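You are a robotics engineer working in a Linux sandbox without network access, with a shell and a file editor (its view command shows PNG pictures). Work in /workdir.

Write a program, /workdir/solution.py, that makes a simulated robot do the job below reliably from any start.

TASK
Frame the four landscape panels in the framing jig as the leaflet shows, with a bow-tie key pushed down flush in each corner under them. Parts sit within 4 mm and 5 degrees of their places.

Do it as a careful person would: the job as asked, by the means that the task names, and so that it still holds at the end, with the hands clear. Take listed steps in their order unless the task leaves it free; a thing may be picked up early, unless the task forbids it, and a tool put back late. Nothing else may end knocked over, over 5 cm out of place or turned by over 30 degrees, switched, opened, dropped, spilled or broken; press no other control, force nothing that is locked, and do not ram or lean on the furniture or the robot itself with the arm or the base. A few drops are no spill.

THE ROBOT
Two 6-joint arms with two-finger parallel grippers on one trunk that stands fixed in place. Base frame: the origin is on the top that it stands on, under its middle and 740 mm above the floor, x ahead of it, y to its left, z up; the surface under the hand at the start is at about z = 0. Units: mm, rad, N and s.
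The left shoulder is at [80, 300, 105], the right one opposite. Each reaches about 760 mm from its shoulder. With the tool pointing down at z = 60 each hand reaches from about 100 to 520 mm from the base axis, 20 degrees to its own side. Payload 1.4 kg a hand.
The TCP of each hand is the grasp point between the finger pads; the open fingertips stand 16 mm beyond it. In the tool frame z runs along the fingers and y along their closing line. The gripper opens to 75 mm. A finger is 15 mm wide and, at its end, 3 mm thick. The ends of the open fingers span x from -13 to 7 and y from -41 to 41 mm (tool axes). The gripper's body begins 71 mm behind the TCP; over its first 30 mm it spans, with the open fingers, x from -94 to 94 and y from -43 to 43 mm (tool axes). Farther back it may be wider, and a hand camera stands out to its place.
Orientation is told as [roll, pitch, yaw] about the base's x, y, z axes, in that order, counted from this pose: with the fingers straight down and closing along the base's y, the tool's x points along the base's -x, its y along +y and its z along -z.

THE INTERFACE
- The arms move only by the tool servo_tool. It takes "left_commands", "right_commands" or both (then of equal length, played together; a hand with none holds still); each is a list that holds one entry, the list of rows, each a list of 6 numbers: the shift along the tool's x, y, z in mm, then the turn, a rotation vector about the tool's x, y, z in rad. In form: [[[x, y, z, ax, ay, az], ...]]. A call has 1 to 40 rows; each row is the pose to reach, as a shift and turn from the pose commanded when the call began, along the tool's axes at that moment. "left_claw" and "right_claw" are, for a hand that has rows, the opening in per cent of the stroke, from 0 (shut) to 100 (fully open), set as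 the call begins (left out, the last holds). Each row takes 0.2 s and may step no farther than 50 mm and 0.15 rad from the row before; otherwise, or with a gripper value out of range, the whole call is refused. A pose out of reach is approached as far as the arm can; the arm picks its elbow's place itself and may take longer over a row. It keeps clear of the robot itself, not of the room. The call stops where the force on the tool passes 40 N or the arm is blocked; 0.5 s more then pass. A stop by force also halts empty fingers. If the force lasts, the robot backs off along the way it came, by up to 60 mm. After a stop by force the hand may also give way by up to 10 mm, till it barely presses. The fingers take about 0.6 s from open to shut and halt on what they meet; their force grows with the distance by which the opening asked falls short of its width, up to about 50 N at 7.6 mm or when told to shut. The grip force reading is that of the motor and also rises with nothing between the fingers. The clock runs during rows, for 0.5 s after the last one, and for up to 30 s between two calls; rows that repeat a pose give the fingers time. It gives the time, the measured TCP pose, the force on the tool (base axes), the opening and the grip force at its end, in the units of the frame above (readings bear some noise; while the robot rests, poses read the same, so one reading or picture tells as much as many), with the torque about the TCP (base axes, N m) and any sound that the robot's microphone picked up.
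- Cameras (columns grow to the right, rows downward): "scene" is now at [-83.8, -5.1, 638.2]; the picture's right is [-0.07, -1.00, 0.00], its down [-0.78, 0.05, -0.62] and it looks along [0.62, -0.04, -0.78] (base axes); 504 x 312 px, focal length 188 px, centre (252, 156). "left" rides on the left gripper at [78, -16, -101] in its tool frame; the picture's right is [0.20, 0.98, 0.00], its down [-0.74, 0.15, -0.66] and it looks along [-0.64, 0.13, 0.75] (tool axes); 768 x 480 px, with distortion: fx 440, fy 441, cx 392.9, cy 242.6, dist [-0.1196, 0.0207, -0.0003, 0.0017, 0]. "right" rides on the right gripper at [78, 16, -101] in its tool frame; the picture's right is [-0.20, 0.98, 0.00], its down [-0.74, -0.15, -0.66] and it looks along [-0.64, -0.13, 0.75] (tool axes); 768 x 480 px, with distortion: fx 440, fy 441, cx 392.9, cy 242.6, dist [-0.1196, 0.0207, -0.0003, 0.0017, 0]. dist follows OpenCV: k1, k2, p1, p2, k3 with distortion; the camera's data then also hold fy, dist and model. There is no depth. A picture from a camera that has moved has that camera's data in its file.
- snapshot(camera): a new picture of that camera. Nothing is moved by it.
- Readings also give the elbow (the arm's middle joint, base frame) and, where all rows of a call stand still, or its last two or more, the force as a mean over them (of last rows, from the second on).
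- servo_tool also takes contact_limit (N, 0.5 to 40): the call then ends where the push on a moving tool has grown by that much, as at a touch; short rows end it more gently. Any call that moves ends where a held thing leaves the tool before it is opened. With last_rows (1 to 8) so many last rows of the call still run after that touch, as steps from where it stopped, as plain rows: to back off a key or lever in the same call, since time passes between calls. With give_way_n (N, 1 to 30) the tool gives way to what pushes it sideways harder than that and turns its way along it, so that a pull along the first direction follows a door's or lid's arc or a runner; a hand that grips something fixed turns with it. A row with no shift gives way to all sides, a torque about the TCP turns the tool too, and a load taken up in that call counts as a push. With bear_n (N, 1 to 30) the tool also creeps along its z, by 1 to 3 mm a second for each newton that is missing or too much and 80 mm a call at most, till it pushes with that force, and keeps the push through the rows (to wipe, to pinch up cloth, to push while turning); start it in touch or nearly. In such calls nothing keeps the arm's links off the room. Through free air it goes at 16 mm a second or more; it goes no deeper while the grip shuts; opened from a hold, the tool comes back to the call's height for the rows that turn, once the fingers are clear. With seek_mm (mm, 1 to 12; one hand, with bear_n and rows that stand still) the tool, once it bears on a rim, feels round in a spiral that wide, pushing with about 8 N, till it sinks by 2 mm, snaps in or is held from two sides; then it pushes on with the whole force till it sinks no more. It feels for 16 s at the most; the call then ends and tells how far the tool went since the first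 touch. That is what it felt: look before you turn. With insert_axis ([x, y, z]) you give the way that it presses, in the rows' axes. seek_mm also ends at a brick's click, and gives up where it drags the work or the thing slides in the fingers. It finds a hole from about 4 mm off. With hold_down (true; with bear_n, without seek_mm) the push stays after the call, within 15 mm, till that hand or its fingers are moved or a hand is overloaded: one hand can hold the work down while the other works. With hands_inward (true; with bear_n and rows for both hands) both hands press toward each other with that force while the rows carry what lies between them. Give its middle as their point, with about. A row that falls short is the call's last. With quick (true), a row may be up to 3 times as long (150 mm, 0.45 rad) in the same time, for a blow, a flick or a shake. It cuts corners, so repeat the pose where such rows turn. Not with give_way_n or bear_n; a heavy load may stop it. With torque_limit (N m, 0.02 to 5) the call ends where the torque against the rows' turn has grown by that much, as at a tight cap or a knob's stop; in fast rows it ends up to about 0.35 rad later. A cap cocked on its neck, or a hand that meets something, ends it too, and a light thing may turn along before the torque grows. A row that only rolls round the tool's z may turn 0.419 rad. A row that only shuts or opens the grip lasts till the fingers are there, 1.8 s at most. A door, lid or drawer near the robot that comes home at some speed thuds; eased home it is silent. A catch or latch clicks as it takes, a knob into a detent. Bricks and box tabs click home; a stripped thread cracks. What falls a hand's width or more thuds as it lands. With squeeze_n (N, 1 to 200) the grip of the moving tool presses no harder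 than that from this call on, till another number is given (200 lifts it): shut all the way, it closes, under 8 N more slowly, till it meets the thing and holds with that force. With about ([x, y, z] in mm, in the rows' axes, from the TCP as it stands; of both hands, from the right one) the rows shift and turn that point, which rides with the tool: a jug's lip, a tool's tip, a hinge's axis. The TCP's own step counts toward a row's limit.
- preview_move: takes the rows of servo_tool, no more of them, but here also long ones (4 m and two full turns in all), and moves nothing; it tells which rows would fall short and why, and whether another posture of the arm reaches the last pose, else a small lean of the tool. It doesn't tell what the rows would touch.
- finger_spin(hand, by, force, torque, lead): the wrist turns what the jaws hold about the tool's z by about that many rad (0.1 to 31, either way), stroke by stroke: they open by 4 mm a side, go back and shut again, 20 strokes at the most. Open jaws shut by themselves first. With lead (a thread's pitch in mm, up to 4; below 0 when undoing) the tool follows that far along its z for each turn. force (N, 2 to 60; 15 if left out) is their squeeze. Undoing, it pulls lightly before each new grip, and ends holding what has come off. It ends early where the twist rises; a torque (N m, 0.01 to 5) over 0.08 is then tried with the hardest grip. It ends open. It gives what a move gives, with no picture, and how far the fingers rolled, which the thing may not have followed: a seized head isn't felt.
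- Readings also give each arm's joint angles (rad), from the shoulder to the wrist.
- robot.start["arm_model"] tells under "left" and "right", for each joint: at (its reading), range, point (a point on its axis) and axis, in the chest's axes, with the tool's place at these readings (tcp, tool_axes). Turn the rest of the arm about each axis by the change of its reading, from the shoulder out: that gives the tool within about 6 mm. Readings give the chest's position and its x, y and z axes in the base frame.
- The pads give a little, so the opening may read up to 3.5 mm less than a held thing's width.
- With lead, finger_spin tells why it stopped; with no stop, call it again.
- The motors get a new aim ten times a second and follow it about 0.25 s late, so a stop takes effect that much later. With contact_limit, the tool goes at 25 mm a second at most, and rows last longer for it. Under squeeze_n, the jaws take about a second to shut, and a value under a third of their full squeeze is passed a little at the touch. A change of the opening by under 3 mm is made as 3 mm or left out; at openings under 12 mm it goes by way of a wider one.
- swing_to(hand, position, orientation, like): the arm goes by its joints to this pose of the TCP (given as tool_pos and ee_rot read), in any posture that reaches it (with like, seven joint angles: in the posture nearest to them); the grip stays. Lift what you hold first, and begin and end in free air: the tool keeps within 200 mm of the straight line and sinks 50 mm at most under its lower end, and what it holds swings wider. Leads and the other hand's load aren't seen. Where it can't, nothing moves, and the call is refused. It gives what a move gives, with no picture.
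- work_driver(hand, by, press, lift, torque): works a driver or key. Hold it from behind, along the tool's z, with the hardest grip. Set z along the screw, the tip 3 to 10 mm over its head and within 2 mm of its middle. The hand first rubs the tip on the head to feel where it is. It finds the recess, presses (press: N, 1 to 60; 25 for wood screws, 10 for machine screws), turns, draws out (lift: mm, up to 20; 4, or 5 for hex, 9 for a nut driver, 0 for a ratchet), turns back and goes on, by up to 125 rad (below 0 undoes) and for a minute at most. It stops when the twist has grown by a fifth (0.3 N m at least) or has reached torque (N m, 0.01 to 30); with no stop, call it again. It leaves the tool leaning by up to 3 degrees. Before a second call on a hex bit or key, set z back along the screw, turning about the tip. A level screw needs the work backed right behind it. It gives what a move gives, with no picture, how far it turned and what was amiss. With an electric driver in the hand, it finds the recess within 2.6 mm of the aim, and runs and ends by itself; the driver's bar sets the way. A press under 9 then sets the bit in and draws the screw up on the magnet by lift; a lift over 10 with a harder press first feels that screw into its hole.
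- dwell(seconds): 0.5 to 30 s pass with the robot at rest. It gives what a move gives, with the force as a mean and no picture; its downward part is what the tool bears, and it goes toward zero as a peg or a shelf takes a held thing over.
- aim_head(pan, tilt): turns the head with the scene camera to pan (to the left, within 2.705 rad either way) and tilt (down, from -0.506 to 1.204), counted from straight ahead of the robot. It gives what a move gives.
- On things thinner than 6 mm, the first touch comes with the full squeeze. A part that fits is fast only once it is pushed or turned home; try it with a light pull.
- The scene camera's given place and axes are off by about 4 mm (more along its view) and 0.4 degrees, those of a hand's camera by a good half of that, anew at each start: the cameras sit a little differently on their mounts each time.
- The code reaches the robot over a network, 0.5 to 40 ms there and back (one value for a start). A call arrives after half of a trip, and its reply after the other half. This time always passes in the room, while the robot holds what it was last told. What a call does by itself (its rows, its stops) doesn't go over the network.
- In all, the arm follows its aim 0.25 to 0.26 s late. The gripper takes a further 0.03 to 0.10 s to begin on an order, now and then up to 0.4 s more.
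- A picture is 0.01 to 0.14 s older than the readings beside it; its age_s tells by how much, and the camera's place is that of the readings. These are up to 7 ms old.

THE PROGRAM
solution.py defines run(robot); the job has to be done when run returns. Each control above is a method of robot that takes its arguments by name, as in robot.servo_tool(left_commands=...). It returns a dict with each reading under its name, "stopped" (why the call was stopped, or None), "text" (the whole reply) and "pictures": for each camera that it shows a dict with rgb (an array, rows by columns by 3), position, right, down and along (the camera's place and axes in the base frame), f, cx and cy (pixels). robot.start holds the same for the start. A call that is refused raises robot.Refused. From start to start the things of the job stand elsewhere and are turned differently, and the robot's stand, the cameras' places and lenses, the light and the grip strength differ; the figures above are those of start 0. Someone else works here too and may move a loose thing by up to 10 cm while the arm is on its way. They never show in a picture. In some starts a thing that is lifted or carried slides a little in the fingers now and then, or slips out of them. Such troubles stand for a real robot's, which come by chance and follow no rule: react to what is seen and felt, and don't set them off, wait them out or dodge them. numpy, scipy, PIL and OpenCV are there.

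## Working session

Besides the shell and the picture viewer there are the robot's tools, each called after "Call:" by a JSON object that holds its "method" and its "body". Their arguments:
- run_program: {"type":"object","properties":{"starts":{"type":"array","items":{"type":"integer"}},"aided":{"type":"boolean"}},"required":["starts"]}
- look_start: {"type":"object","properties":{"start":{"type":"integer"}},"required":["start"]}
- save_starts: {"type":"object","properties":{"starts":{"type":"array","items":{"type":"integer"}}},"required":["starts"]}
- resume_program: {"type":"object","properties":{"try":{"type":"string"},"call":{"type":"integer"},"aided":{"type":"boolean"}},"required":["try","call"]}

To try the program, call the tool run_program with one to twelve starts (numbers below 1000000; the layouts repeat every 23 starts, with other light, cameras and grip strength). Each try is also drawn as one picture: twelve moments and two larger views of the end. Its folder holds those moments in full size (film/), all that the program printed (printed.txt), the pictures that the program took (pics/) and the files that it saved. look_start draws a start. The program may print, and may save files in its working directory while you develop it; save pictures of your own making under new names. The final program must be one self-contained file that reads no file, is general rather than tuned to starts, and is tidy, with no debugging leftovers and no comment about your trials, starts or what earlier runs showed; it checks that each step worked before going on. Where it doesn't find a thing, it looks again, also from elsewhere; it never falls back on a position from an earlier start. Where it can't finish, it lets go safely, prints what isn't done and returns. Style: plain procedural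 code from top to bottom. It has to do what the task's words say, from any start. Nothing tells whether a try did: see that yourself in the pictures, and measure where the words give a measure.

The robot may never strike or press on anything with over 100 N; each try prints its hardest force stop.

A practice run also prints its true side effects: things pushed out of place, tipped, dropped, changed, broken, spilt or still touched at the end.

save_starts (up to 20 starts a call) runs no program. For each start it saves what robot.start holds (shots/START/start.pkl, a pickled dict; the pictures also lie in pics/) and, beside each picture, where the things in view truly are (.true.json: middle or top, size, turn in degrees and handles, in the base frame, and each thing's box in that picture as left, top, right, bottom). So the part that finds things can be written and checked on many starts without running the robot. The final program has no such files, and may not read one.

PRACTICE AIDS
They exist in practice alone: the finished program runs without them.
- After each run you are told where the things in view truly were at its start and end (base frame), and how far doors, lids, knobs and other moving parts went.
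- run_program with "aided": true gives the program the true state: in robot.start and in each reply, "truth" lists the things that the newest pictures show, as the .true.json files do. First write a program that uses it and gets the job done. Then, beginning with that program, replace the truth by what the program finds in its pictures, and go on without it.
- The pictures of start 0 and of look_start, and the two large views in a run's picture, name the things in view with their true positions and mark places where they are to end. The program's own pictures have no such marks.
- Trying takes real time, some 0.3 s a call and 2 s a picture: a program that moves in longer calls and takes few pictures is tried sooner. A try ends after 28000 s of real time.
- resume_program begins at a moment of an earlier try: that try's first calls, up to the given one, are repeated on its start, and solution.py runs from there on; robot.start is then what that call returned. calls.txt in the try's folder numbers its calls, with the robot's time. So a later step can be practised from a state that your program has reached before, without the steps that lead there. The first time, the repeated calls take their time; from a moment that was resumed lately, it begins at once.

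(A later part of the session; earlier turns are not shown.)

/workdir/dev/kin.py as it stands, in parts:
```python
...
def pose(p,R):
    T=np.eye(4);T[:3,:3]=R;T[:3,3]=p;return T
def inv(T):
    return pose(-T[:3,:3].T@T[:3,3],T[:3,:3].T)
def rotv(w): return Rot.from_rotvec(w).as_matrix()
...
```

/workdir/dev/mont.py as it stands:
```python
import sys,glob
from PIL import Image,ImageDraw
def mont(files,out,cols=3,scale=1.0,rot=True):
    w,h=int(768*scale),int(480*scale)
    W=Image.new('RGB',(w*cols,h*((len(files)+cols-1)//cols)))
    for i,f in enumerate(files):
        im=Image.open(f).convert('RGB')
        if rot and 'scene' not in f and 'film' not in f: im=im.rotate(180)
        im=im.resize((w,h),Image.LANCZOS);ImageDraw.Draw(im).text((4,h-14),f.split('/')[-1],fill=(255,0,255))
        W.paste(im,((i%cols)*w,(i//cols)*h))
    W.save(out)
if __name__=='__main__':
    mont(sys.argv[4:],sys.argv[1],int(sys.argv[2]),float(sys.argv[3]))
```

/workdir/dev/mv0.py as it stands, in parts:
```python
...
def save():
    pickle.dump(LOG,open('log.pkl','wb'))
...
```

View /workdir/pics/b.png

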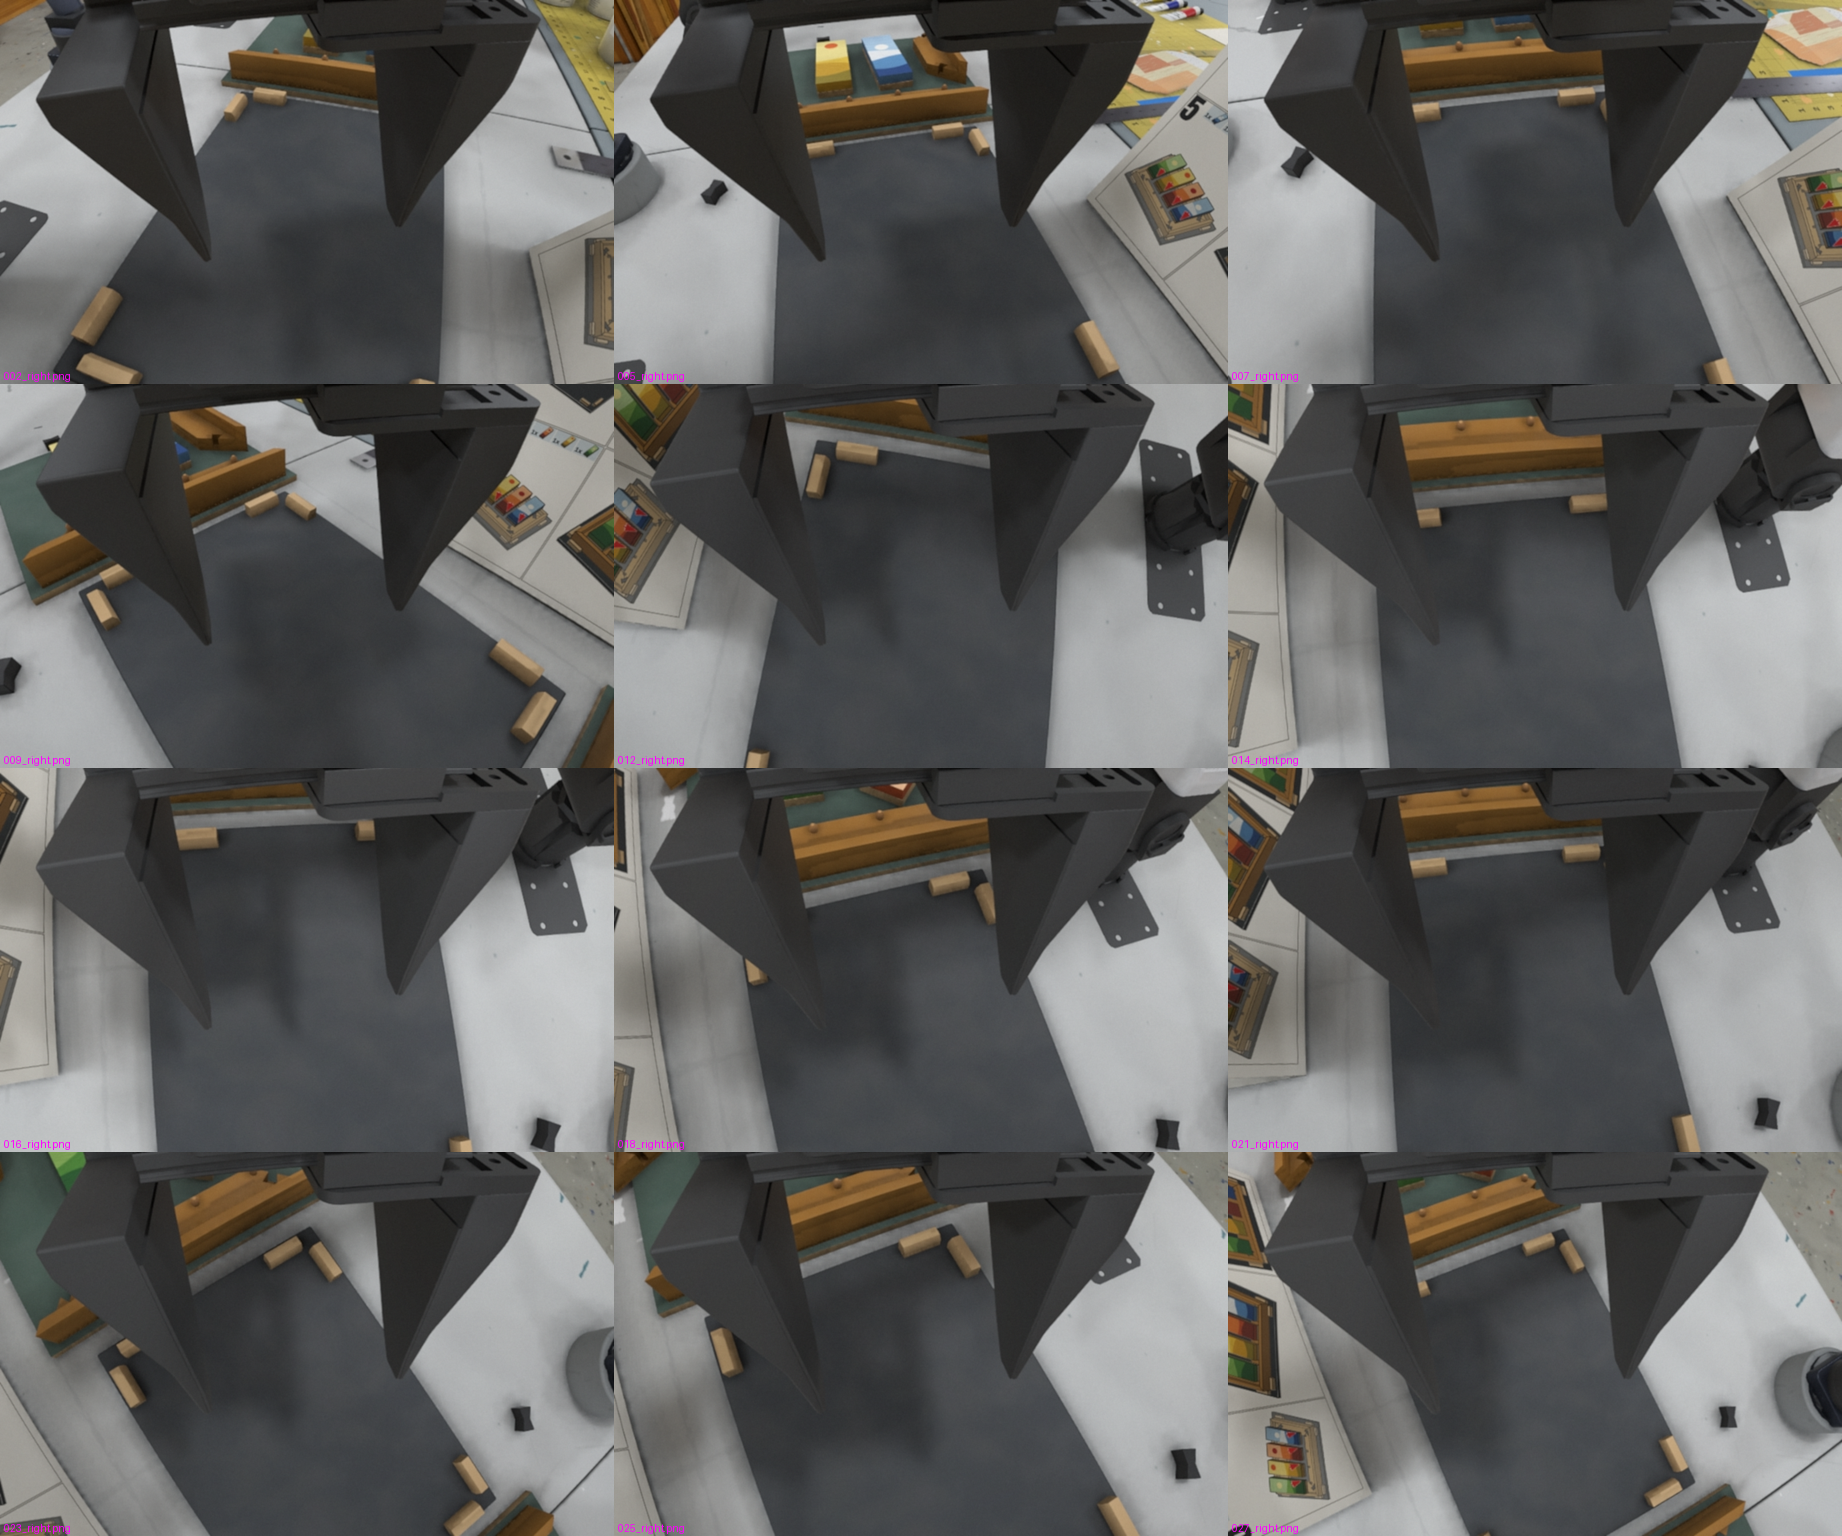

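View /workdir/pics/a.png

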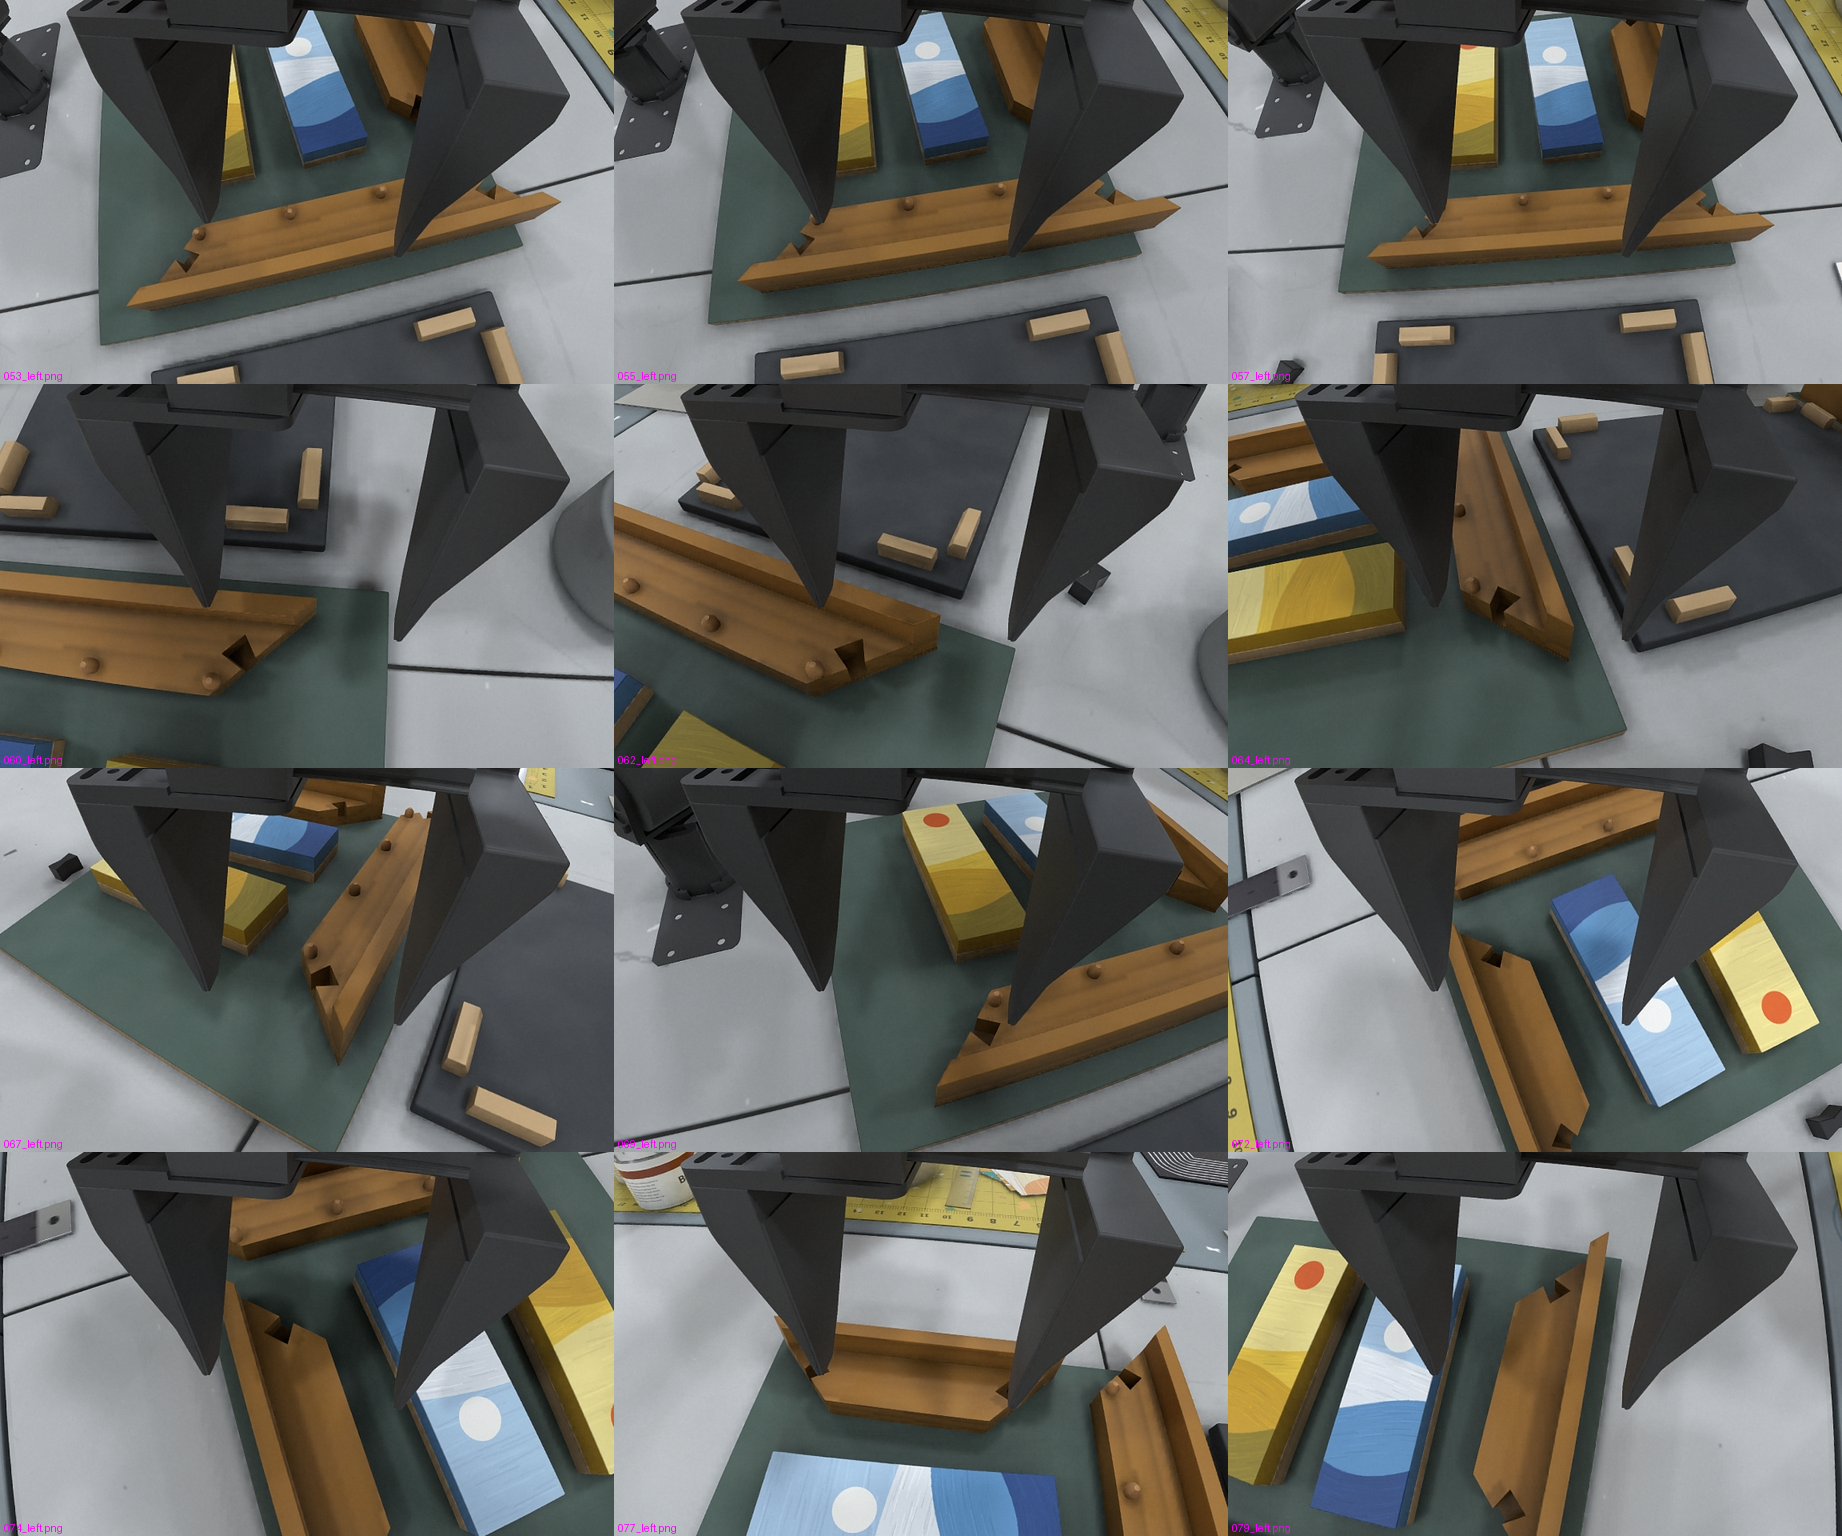

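```bash
cd /workdir; python3 -c "
from PIL import Image
P='runs/005_start3/pics/'
def c(n,b,s): 
    im=Image.open(P+n+'.png').rotate(180).crop(b); return im.resize((im.width*s,im.height*s),Image.BICUBIC)
W=Image.new('RGB',(1800,1400))
W.paste(c('060_left',(220,250,410,400),4),(0,0))
W.paste(c('062_left',(220,260,420,400),4),(800,0))
W.paste(c('064_left',(270,210,450,360),4),(0,620))
W.paste(c('067_left',(560,280,720,480),4),(760,600))
W.paste(c('062_left',(550,210,640,290),4),(1420,600))
W.save('pics/b.png')
"; python3 dev/mont.py pics/a.png 2 1 $(ls runs/005_start3/pics/*left.png | tail -4)
```

```text
(no output)
```

View /workdir/pics/b.png

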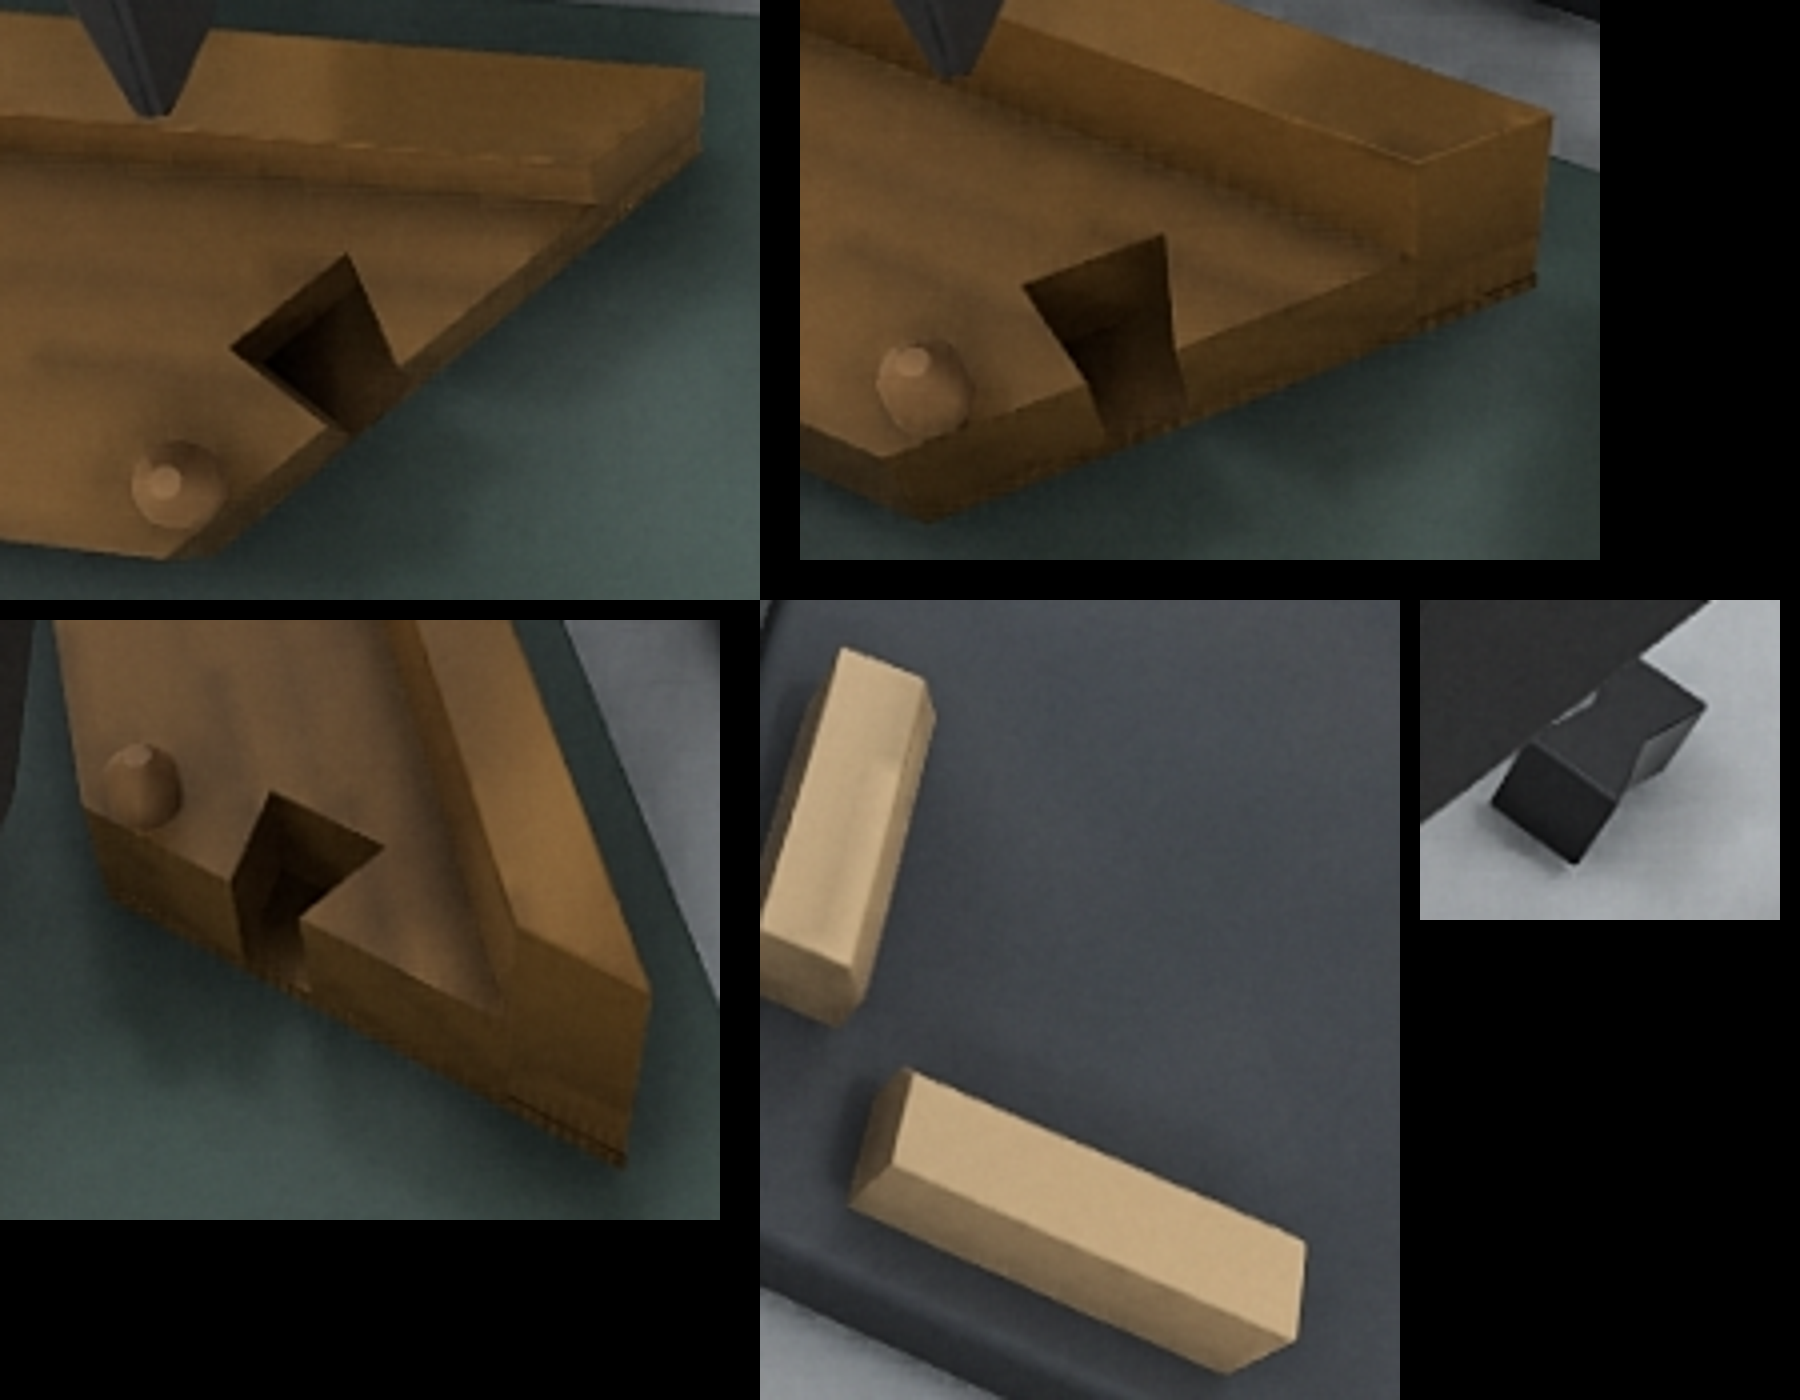

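View /workdir/pics/a.png

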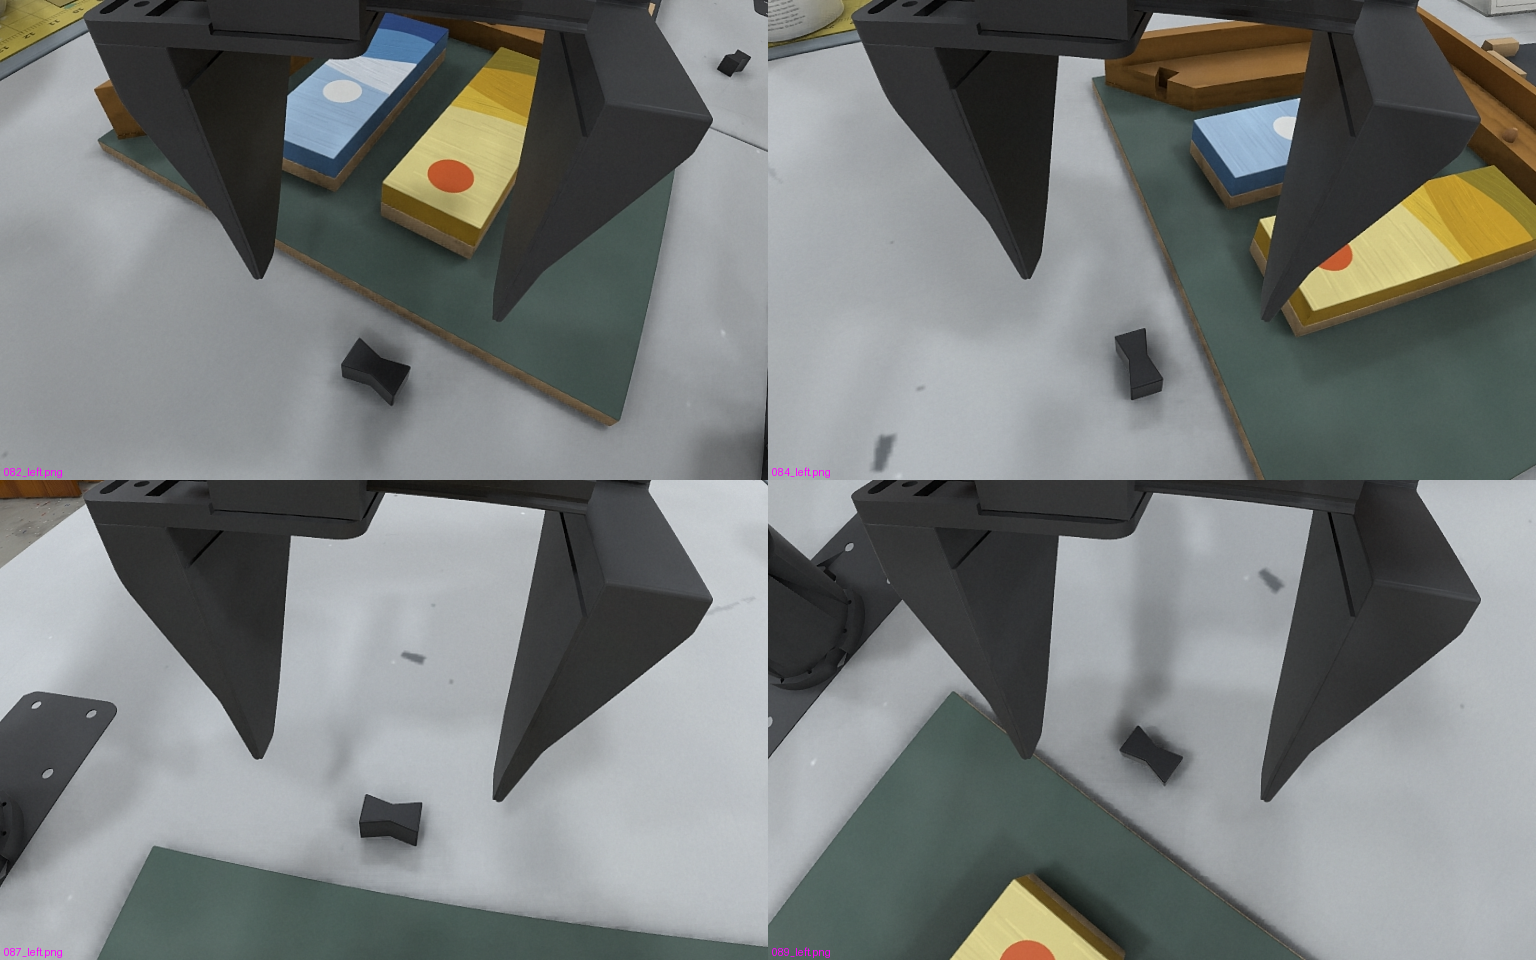

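```bash
cd /workdir; cat > dev/vis0.py <<'E'
import numpy as np,cv2,pickle
from scipy.spatial import ConvexHull
from kin import *
np.set_printoptions(precision=3,suppress=True,linewidth=200)
def cam_pose(pic):
    R=np.array([pic['right'],pic['down'],pic['along']]).T
    u,_,v=np.linalg.svd(R)
    return pose(pic['position'],u@v)
def apply(T,X): return X@T[:3,:3].T+T[:3,3]
def project(pic,X):
    z=np.maximum(X[...,2],1.);x=X[...,0]/z;y=X[...,1]/z
    if 'dist' in pic:
        k1,k2,p1,p2,k3=pic['dist'];r2=np.minimum(x*x+y*y,3.);g=1+r2*(k1+r2*(k2+r2*k3))
        x,y=x*g+2*p1*x*y+p2*(r2+2*x*x),y*g+p1*(r2+2*y*y)+2*p2*x*y
    return np.stack([pic['f']*x+pic['cx'],pic.get('fy',pic['f'])*y+pic['cy']],-1)
def rays(pic,uv):
    K=np.array([[pic['f'],0,pic['cx']],[0,pic.get('fy',pic['f']),pic['cy']],[0,0,1]])
    n=cv2.undistortPointsIter(np.array(uv,float).reshape(-1,1,2),K,np.array(pic.get('dist',np.zeros(5)),float),None,None,(3,30,1e-9)).reshape(-1,2)
    return np.c_[n,np.ones(len(n))]
def hull(V):
    e=ConvexHull(V).equations
    return np.unique(np.round(e,6),axis=0)
def hidden(solids,C,X,eps=0.25):
    h=np.zeros(len(X),bool)
    for e in solids:
        a=e[:,:3]@C+e[:,3]+eps;b=X@e[:,:3].T+e[:,3]+eps
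        with np.errstate(divide='ignore',invalid='ignore'): t=a/(a-b)
        out=((a>0)&(b>0)).any(1)
        t0=np.where((a>0)&(b<=0),t,0).max(1);t1=np.where((a<=0)&(b>0),t,1).min(1)
        h|=~out&(t0<t1)
    return h
def loop(P): return [(P[i],P[(i+1)%len(P)]) for i in range(len(P))]
def at(P,z): return [np.array([x,y,z],float) for x,y in P]
def prism(P,z0,z1):
    a,b=at(P,z0),at(P,z1)
    return loop(a)+loop(b)+list(zip(a,b)),np.array(a+b)
JIG=dict(L=162,W=117,h=12,H=26,ix=144,iy=99,t=12,cw=4,ch=6,a0=104,a1=140,b0=59,b1=95)
def jig_model(p):
    E,V=prism([(p['L'],p['W']),(-p['L'],p['W']),(-p['L'],-p['W']),(p['L'],-p['W'])],0,p['h']);S=[V]
    E=E[4:8]
    prof=[(0,p['h']),(p['t'],p['h']),(p['t'],p['H']),(p['cw'],p['H']),(0,p['H']-p['ch'])]
    for sx in(1,-1):
        for sy in(1,-1):
            for f in (lambda u,z,e:[sx*(p['a0'],p['a1'])[e],sy*(p['iy']+u),z],lambda u,z,e:[sx*(p['ix']+u),sy*(p['b0'],p['b1'])[e],z]):
                a=[np.array(f(u,z,0),float) for u,z in prof];b=[np.array(f(u,z,1),float) for u,z in prof]
                E+=loop(a)+loop(b)+list(zip(a,b));S.append(np.array(a+b))
    return np.array(E),S
RAIL=dict(W=48,H=36,t=10,h=18,f=2.5,m=42,d=12.8,w0=4.6,w1=7.6)
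def rail_model(p,L):
    W,t,h,H=p['W'],p['t'],p['h'],p['H'];y0=-24
    def mit(s,m,d): return (s*(L-(m+d)/2**.5),y0+(m-d)/2**.5)
    def notch(s): return [mit(s,p['m']-p['w0'],0),mit(s,p['m']-p['w1'],p['d']),mit(s,p['m']+p['w1'],p['d']),mit(s,p['m']+p['w0'],0)]
    o=[(L,y0),(L-t,y0+t),(-L+t,y0+t),(-L,y0)];base=[(L,y0),(L-W,y0+W),(-L+W,y0+W),(-L,y0)]
    ledge=[o[1]]+notch(1)+[base[1],base[2]]+notch(-1)[::-1]+[o[2]]
    E=loop(at(o,H))+loop(at(ledge,h))+loop(at(base,0))
    for P,z0,z1 in[([o[0],o[3]],0,H),(o[1:3],h,H),(base[1:3],0,h),(notch(1)+notch(-1),p['f'],h)]:
        E+=list(zip(at(P,z0),at(P,z1)))
    S=[prism(o,0,H)[1],prism(base,0,p['f'])[1]]
    for s in(1,-1):
        n=notch(s)
        S+=[prism([(s*(L-t),y0+t),n[0],n[1],(n[1][0],y0+t)],0,h)[1],prism([n[2],n[3],(s*(L-W),y0+W),(n[2][0]-s*5,y0+W)],0,h)[1]]
    n,m=notch(1),notch(-1)
    S+=[prism([(n[1][0],y0+t),n[1],n[2],(n[2][0]-5,y0+W),(m[2][0]+5,y0+W),m[2],m[1],(m[1][0],y0+t)],0,h)[1]]
    return np.array(E),S
def samples(E,step=3.,end=1.0):
    I,T=[],[]
    for i,(a,b) in enumerate(E):
        l=np.linalg.norm(b-a);n=max(1,int((l-2*end)/step))
        t=(end+(np.arange(n)+.5)/n*(l-2*end))/l
        I+=[i]*n;T+=list(t)
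    return np.array(I),np.array(T)
def pts(E,I,T):
    d=E[I,1]-E[I,0];return E[I,0]+d*T[:,None],d/np.linalg.norm(d,axis=1)[:,None]
def finger_mask(h):
    m=np.zeros((480,768),np.uint8)
    P=[[(84,0),(86,15),(122,98),(218,218),(255,282),(266,282),(278,252),(292,58),(362,61),(372,12),(545,32),(490,322),(503,324),(545,272),(695,155),(715,120),(650,10),(655,0)]] if h=='left' else [[(112,0),(112,20),(44,122),(62,162),(212,278),(255,328),(266,328),(212,35),(388,18),(398,58),(468,58),(484,258),(494,285),(505,285),(540,222),(638,98),(676,18),(672,0)]]
    cv2.fillPoly(m,[np.array([(767-x,479-y) for x,y in p]) for p in P],1)
    return cv2.dilate(m,np.ones((11,11),np.uint8))
def image_edges(pic,M,X,D):
    Xc=apply(M,X);u=project(pic,Xc);t=project(pic,apply(M,X+D*.5))-u
    l=np.linalg.norm(t,axis=1);t/=np.maximum(l,1e-9)[:,None]
    return u,np.c_[-t[:,1],t[:,0]],l*2,Xc[:,2]
def usable(pic,u,z,mask):
    H,W=pic['rgb'].shape[:2]
    ok=(u[:,0]>3)&(u[:,0]<W-4)&(u[:,1]>3)&(u[:,1]<H-4)&(z>20)
    if mask is not None:
        ok[ok]=mask[u[ok,1].astype(int),u[ok,0].astype(int)]==0
    return ok
def search(img,u,n,reach):
    s=np.arange(-reach-1,reach+1.01,.5);t=np.c_[n[:,1],-n[:,0]]
    P=(u[:,None,None]+s[None,:,None,None]*n[:,None,None]+np.array([-1.5,0,1.5])[None,None,:,None]*t[:,None,None]).astype(np.float32)
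    v=cv2.remap(img,P[...,0].reshape(len(u),-1),P[...,1].reshape(len(u),-1),cv2.INTER_LINEAR,borderMode=cv2.BORDER_REPLICATE).reshape(len(u),len(s),3,3).mean(2)
    g=np.linalg.norm(v[:,2:]-v[:,:-2],axis=2);s=s[1:-1]
    pk=(g[:,1:-1]>=g[:,:-2])&(g[:,1:-1]>g[:,2:])
    sc=np.where(pk,np.minimum(g[:,1:-1],12)*np.exp(-.5*(s[1:-1]/(reach*.6))**2)+g[:,1:-1]*.01,0)
    k=sc.argmax(1)+1;i=np.arange(len(u));a,b,c=g[i,k-1],g[i,k],g[i,k+1]
    off=s[k]+.25*(a-c)/np.minimum(a-2*b+c,-1e-6)
    return off,np.where(sc.max(1)>0,b,0)
def prep(pic): return cv2.GaussianBlur(pic['rgb'].astype(np.float32),(0,0),.7)
def twist(v): return pose(v[:3],rotv(v[3:]))
def draw(pic,items,scale=1):
    im=cv2.resize(np.ascontiguousarray(pic['rgb']),None,fx=scale,fy=scale,interpolation=cv2.INTER_CUBIC)
    for u,col in items:
        for x,y in u:
            x,y=int(round((x+.5)*scale-.5)),int(round((y+.5)*scale-.5))
            if 0<=x<im.shape[1] and 0<=y<im.shape[0]: im[y,x]=col
    return im
def visible_pts(pic,M,model,mask=None,step=1.):
    E,S=model;X,D=pts(E,*samples(E,step,0));u,n,l,z=image_edges(pic,M,X,D)
    ok=usable(pic,u,z,mask)&~hidden([hull(v) for v in S],inv(M)[:3,3],X)
    return u[ok]
def load(run):
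    L=pickle.load(open(f'runs/{run}/log.pkl','rb'));out=[];last={}
    for e in L:
        if e['kind']=='move': last[e['h']]=e
        if e['kind']=='snap': out.append(dict(h=e['h'],pic=e['pic'],r=last[e['h']]['r'],cmd=last[e['h']]['path'][-1],truth=e['truth']))
    return out
def flat(x,y,z,deg): return pose([x,y,z],rotv([0,0,np.radians(deg)]))
def sheet(ims,out,cols=3,scale=1.):
    from PIL import Image
    h,w=ims[0].shape[:2];w=int(w*scale);h=int(h*scale)
    W=Image.new('RGB',(w*cols,h*((len(ims)+cols-1)//cols)))
    for i,im in enumerate(ims): W.paste(Image.fromarray(np.ascontiguousarray(im)).resize((w,h),Image.LANCZOS),((i%cols)*w,(i//cols)*h))
    W.save(out)
E
cat > dev/t1.py <<'E'
from vis0 import *
V=load('005_start3')
ims=[]
for v in [V[i] for i in (0,3,9,22,24,27)]:
    C=inv(cam_pose(v['pic']));m=finger_mask(v['h'])
    it=[(visible_pts(v['pic'],C@flat(315,-150,0,-90),jig_model(JIG),m,.5),(255,0,0)),(visible_pts(v['pic'],C@flat(343,76,9,0),rail_model(RAIL,143),m,.5),(0,255,255))]
    ims.append(draw(v['pic'],it)[::-1,::-1])
sheet(ims,'pics/a.png',2)
for v in V: print([t['centre'] for t in v['truth'] if t['name']=='long frame rail'],v['r']['t'])
E
PYTHONPATH=dev python3 dev/t1.py | head -20
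```

```text
Traceback (most recent call last):
  File "/workdir/dev/t1.py", line 1, in <module>
    from vis0 import *
  File "/workdir/dev/vis0.py", line 1, in <module>
    import numpy as np,cv2,pickle
ModuleNotFoundError: No module named 'cv2'
```

View /workdir/pics/a.png

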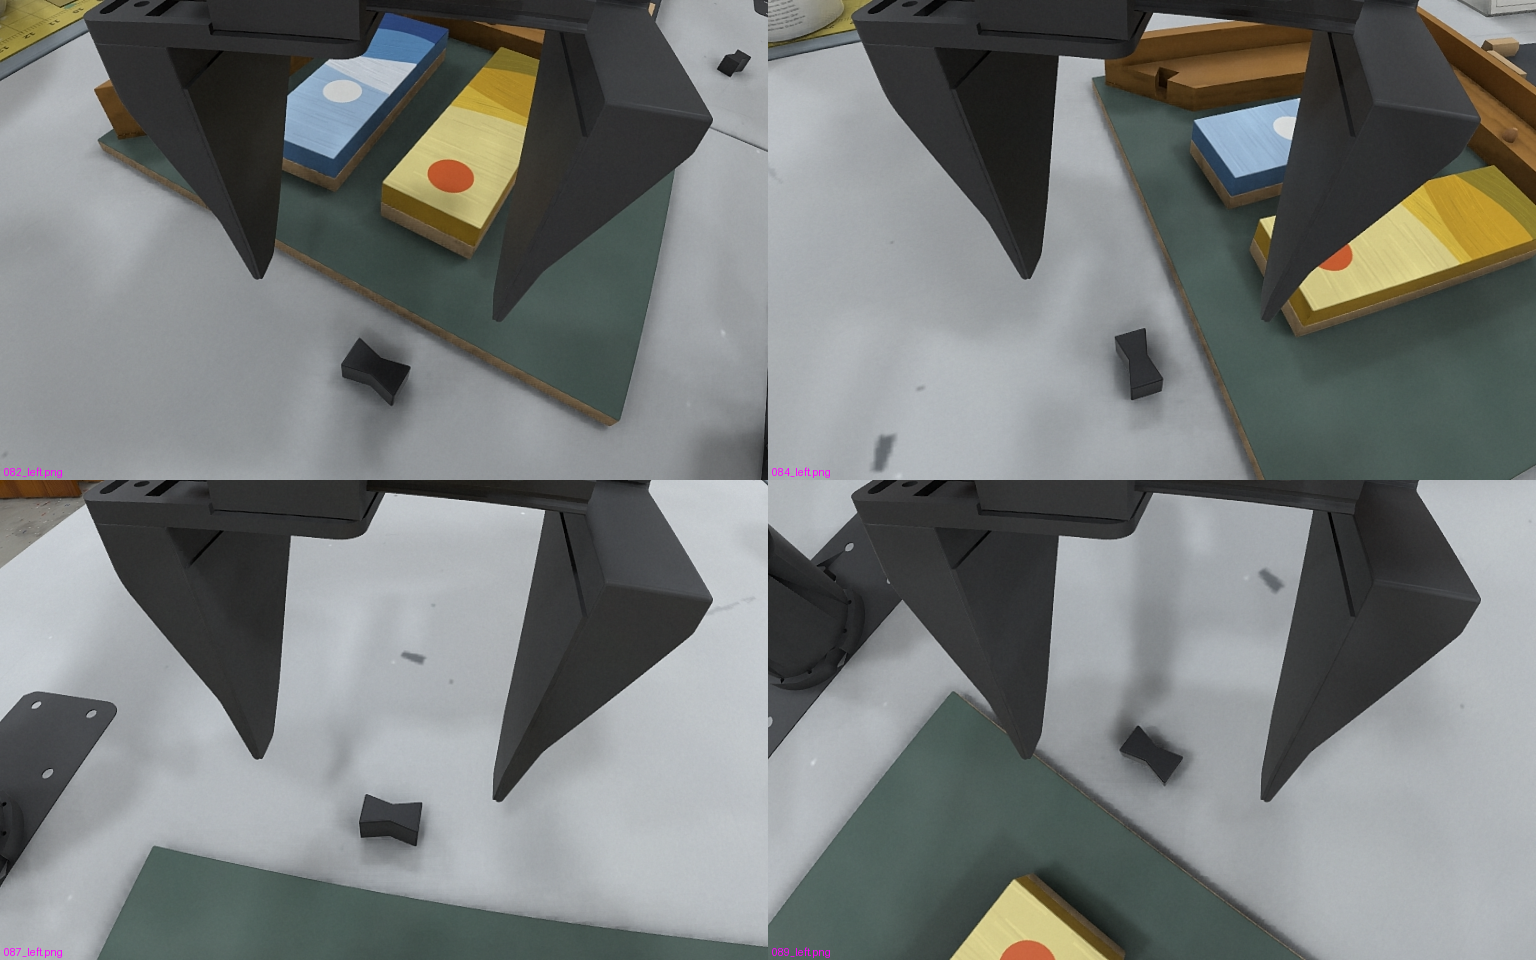

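Call:
{"method": "run_program", "body": {"starts": [3], "aided": true}}

```text
start 3: the program ran to its end; ended at 0 s after 0 calls; force stops 0; side effects: none; picture: runs/006_start3/film.png
truly, at the start (base frame, mm): framing jig middle [315.0, -150.0, 13.0], turned -90.0 degrees; long frame rail middle [315.0, 66.0, 27.0], turned 0.0 degrees; short frame rail middle [433.0, 220.0, 27.0], turned 90.0 degrees; bow-tie key middle [124.0, -29.0, 7.0], turned 63.0 degrees; bow-tie key middle [254.0, 356.0, 7.0], turned 0.0 degrees; long frame rail middle [315.0, -366.0, 27.0], turned 180.0 degrees; short frame rail middle [444.0, -585.0, 27.0], turned 79.0 degrees; bow-tie key middle [316.0, -615.0, 16.0], turned 42.0 degrees; bow-tie key middle [166.0, -590.0, 16.0], turned 126.0 degrees; green landscape panel middle [350.0, -510.0, 21.0], turned 177.0 degrees; yellow landscape panel middle [267.0, 210.0, 21.0], turned -1.0 degrees; orange landscape panel middle [222.0, -480.0, 21.0], turned -41.0 degrees; blue landscape panel middle [350.0, 210.0, 21.0], turned 3.0 degrees; moulding board middle [315.0, 180.0, 5.0], turned -90.0 degrees; framing leaflet middle [613.0, -330.0, 133.0], turned -87.0 degrees; picture board middle [315.0, -480.0, 5.0], turned -90.0 degrees
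truly, at the end (base frame, mm): framing jig middle [315.0, -150.0, 13.0], turned -90.0 degrees; long frame rail middle [315.0, 66.0, 27.0], turned 0.0 degrees; short frame rail middle [433.0, 220.0, 27.0], turned 90.0 degrees; bow-tie key middle [124.0, -29.0, 7.0], turned 63.0 degrees; bow-tie key middle [254.0, 356.0, 7.0], turned 0.0 degrees; long frame rail middle [315.0, -366.0, 27.0], turned 180.0 degrees; short frame rail middle [444.0, -585.0, 27.0], turned 79.0 degrees; bow-tie key middle [316.0, -615.0, 16.0], turned 42.0 degrees; bow-tie key middle [166.0, -590.0, 16.0], turned 126.0 degrees; green landscape panel middle [350.0, -510.0, 21.0], turned 177.0 degrees; yellow landscape panel middle [267.0, 210.0, 21.0], turned -1.0 degrees; orange landscape panel middle [222.0, -480.0, 21.0], turned -41.0 degrees; blue landscape panel middle [350.0, 210.0, 21.0], turned 3.0 degrees; moulding board middle [315.0, 180.0, 5.0], turned -90.0 degrees; framing leaflet middle [613.0, -330.0, 133.0], turned -87.0 degrees; picture board middle [315.0, -480.0, 5.0], turned -90.0 degrees
3.13.15 (main, Aug  5 2026, 12:25:43) [GCC 15.3.0] 2.3.5 1.16.1 12.3.0
4.12.0
```

```bash
cd /workdir; python3 - <<'E'
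s=open('dev/vis0.py').read()
s=s.replace("import numpy as np,cv2,pickle","import numpy as np,pickle\nfrom scipy import ndimage as ndi\nfrom PIL import Image,ImageDraw")
a=s.index("def rays");b=s.index("def hull")
s=s[:a]+'''def rays(pic,uv):
    uv=np.array(uv,float).reshape(-1,2);f=np.array([pic['f'],pic.get('fy',pic['f'])])
    X=np.c_[(uv-[pic['cx'],pic['cy']])/f,np.ones(len(uv))]
    for _ in range(12): X[:,:2]+=(uv-project(pic,X*100))/f
    return X
def bilinear(img,P):
    H,W=img.shape[:2];x=np.clip(P[...,0],0,W-1.001);y=np.clip(P[...,1],0,H-1.001)
    i=y.astype(int);j=x.astype(int);a=(x-j)[...,None].astype(np.float32);b=(y-i)[...,None].astype(np.float32)
    F=img.reshape(H*W,-1);k=i*W+j
    return (F[k]*(1-a)+F[k+1]*a)*(1-b)+(F[k+W]*(1-a)+F[k+W+1]*a)*b
'''+s[b:]
s=s.replace("m=np.zeros((480,768),np.uint8)","m=Image.new('L',(768,480))")
s=s.replace("cv2.fillPoly(m,[np.array([(767-x,479-y) for x,y in p]) for p in P],1)","ImageDraw.Draw(m).polygon([(767-x,479-y) for x,y in P[0]],fill=1)")
s=s.replace("cv2.dilate(m,np.ones((11,11),np.uint8))","ndi.maximum_filter(np.array(m),11)")
s=s.replace("cv2.remap(img,P[...,0].reshape(len(u),-1),P[...,1].reshape(len(u),-1),cv2.INTER_LINEAR,borderMode=cv2.BORDER_REPLICATE).reshape(len(u),len(s),3,3).mean(2)","bilinear(img,P).mean(2)")
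s=s.replace("cv2.GaussianBlur(pic['rgb'].astype(np.float32),(0,0),.7)","ndi.gaussian_filter(pic['rgb'].astype(np.float32),(.7,.7,0))")
s=s.replace("cv2.resize(np.ascontiguousarray(pic['rgb']),None,fx=scale,fy=scale,interpolation=cv2.INTER_CUBIC)","np.array(Image.fromarray(pic['rgb']).resize((pic['rgb'].shape[1]*scale,pic['rgb'].shape[0]*scale),Image.BICUBIC))")
open('dev/vis0.py','w').write(s)
E
PYTHONPATH=dev python3 dev/t1.py | head -20
```

```text
[[315.0, 66.0, 27.0], [315.0, -366.0, 27.0]] 4.4
[[315.0, 66.0, 27.0], [315.0, -366.0, 27.0]] 6.2
[[315.0, 66.0, 27.0], [315.0, -366.0, 27.0]] 7.5
[[315.0, 66.0, 27.0], [315.0, -366.0, 27.0]] 9.3
[[315.0, 66.0, 27.0], [315.0, -366.0, 27.0]] 14.1
[[315.0, 66.0, 27.0], [315.0, -366.0, 27.0]] 15.5
[[315.0, 66.0, 27.0], [315.0, -366.0, 27.0]] 16.6
[[315.0, 66.0, 27.0], [315.0, -366.0, 27.0]] 18.0
[[315.0, 66.0, 27.0], [315.0, -366.0, 27.0]] 19.2
[[315.0, 66.0, 27.0], [315.0, -366.0, 27.0]] 21.2
[[315.0, 66.0, 27.0], [315.0, -366.0, 27.0]] 22.5
[[315.0, 66.0, 27.0], [315.0, -366.0, 27.0]] 24.1
[[315.0, 66.0, 27.0], [315.0, -366.0, 27.0]] 30.7
[[315.0, 66.0, 27.0], [315.0, -366.0, 27.0]] 32.7
[[315.0, 66.0, 27.0], [315.0, -366.0, 27.0]] 35.9
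[[315.0, 66.0, 27.0], [315.0, -366.0, 27.0]] 40.0
[[343.0, 76.0, 27.0], [315.0, -366.0, 27.0]] 47.6
[[343.0, 76.0, 27.0], [315.0, -366.0, 27.0]] 50.0
[[343.0, 76.0, 27.0], [315.0, -366.0, 27.0]] 51.5
[[343.0, 76.0, 27.0], [315.0, -366.0, 27.0]] 53.5
```

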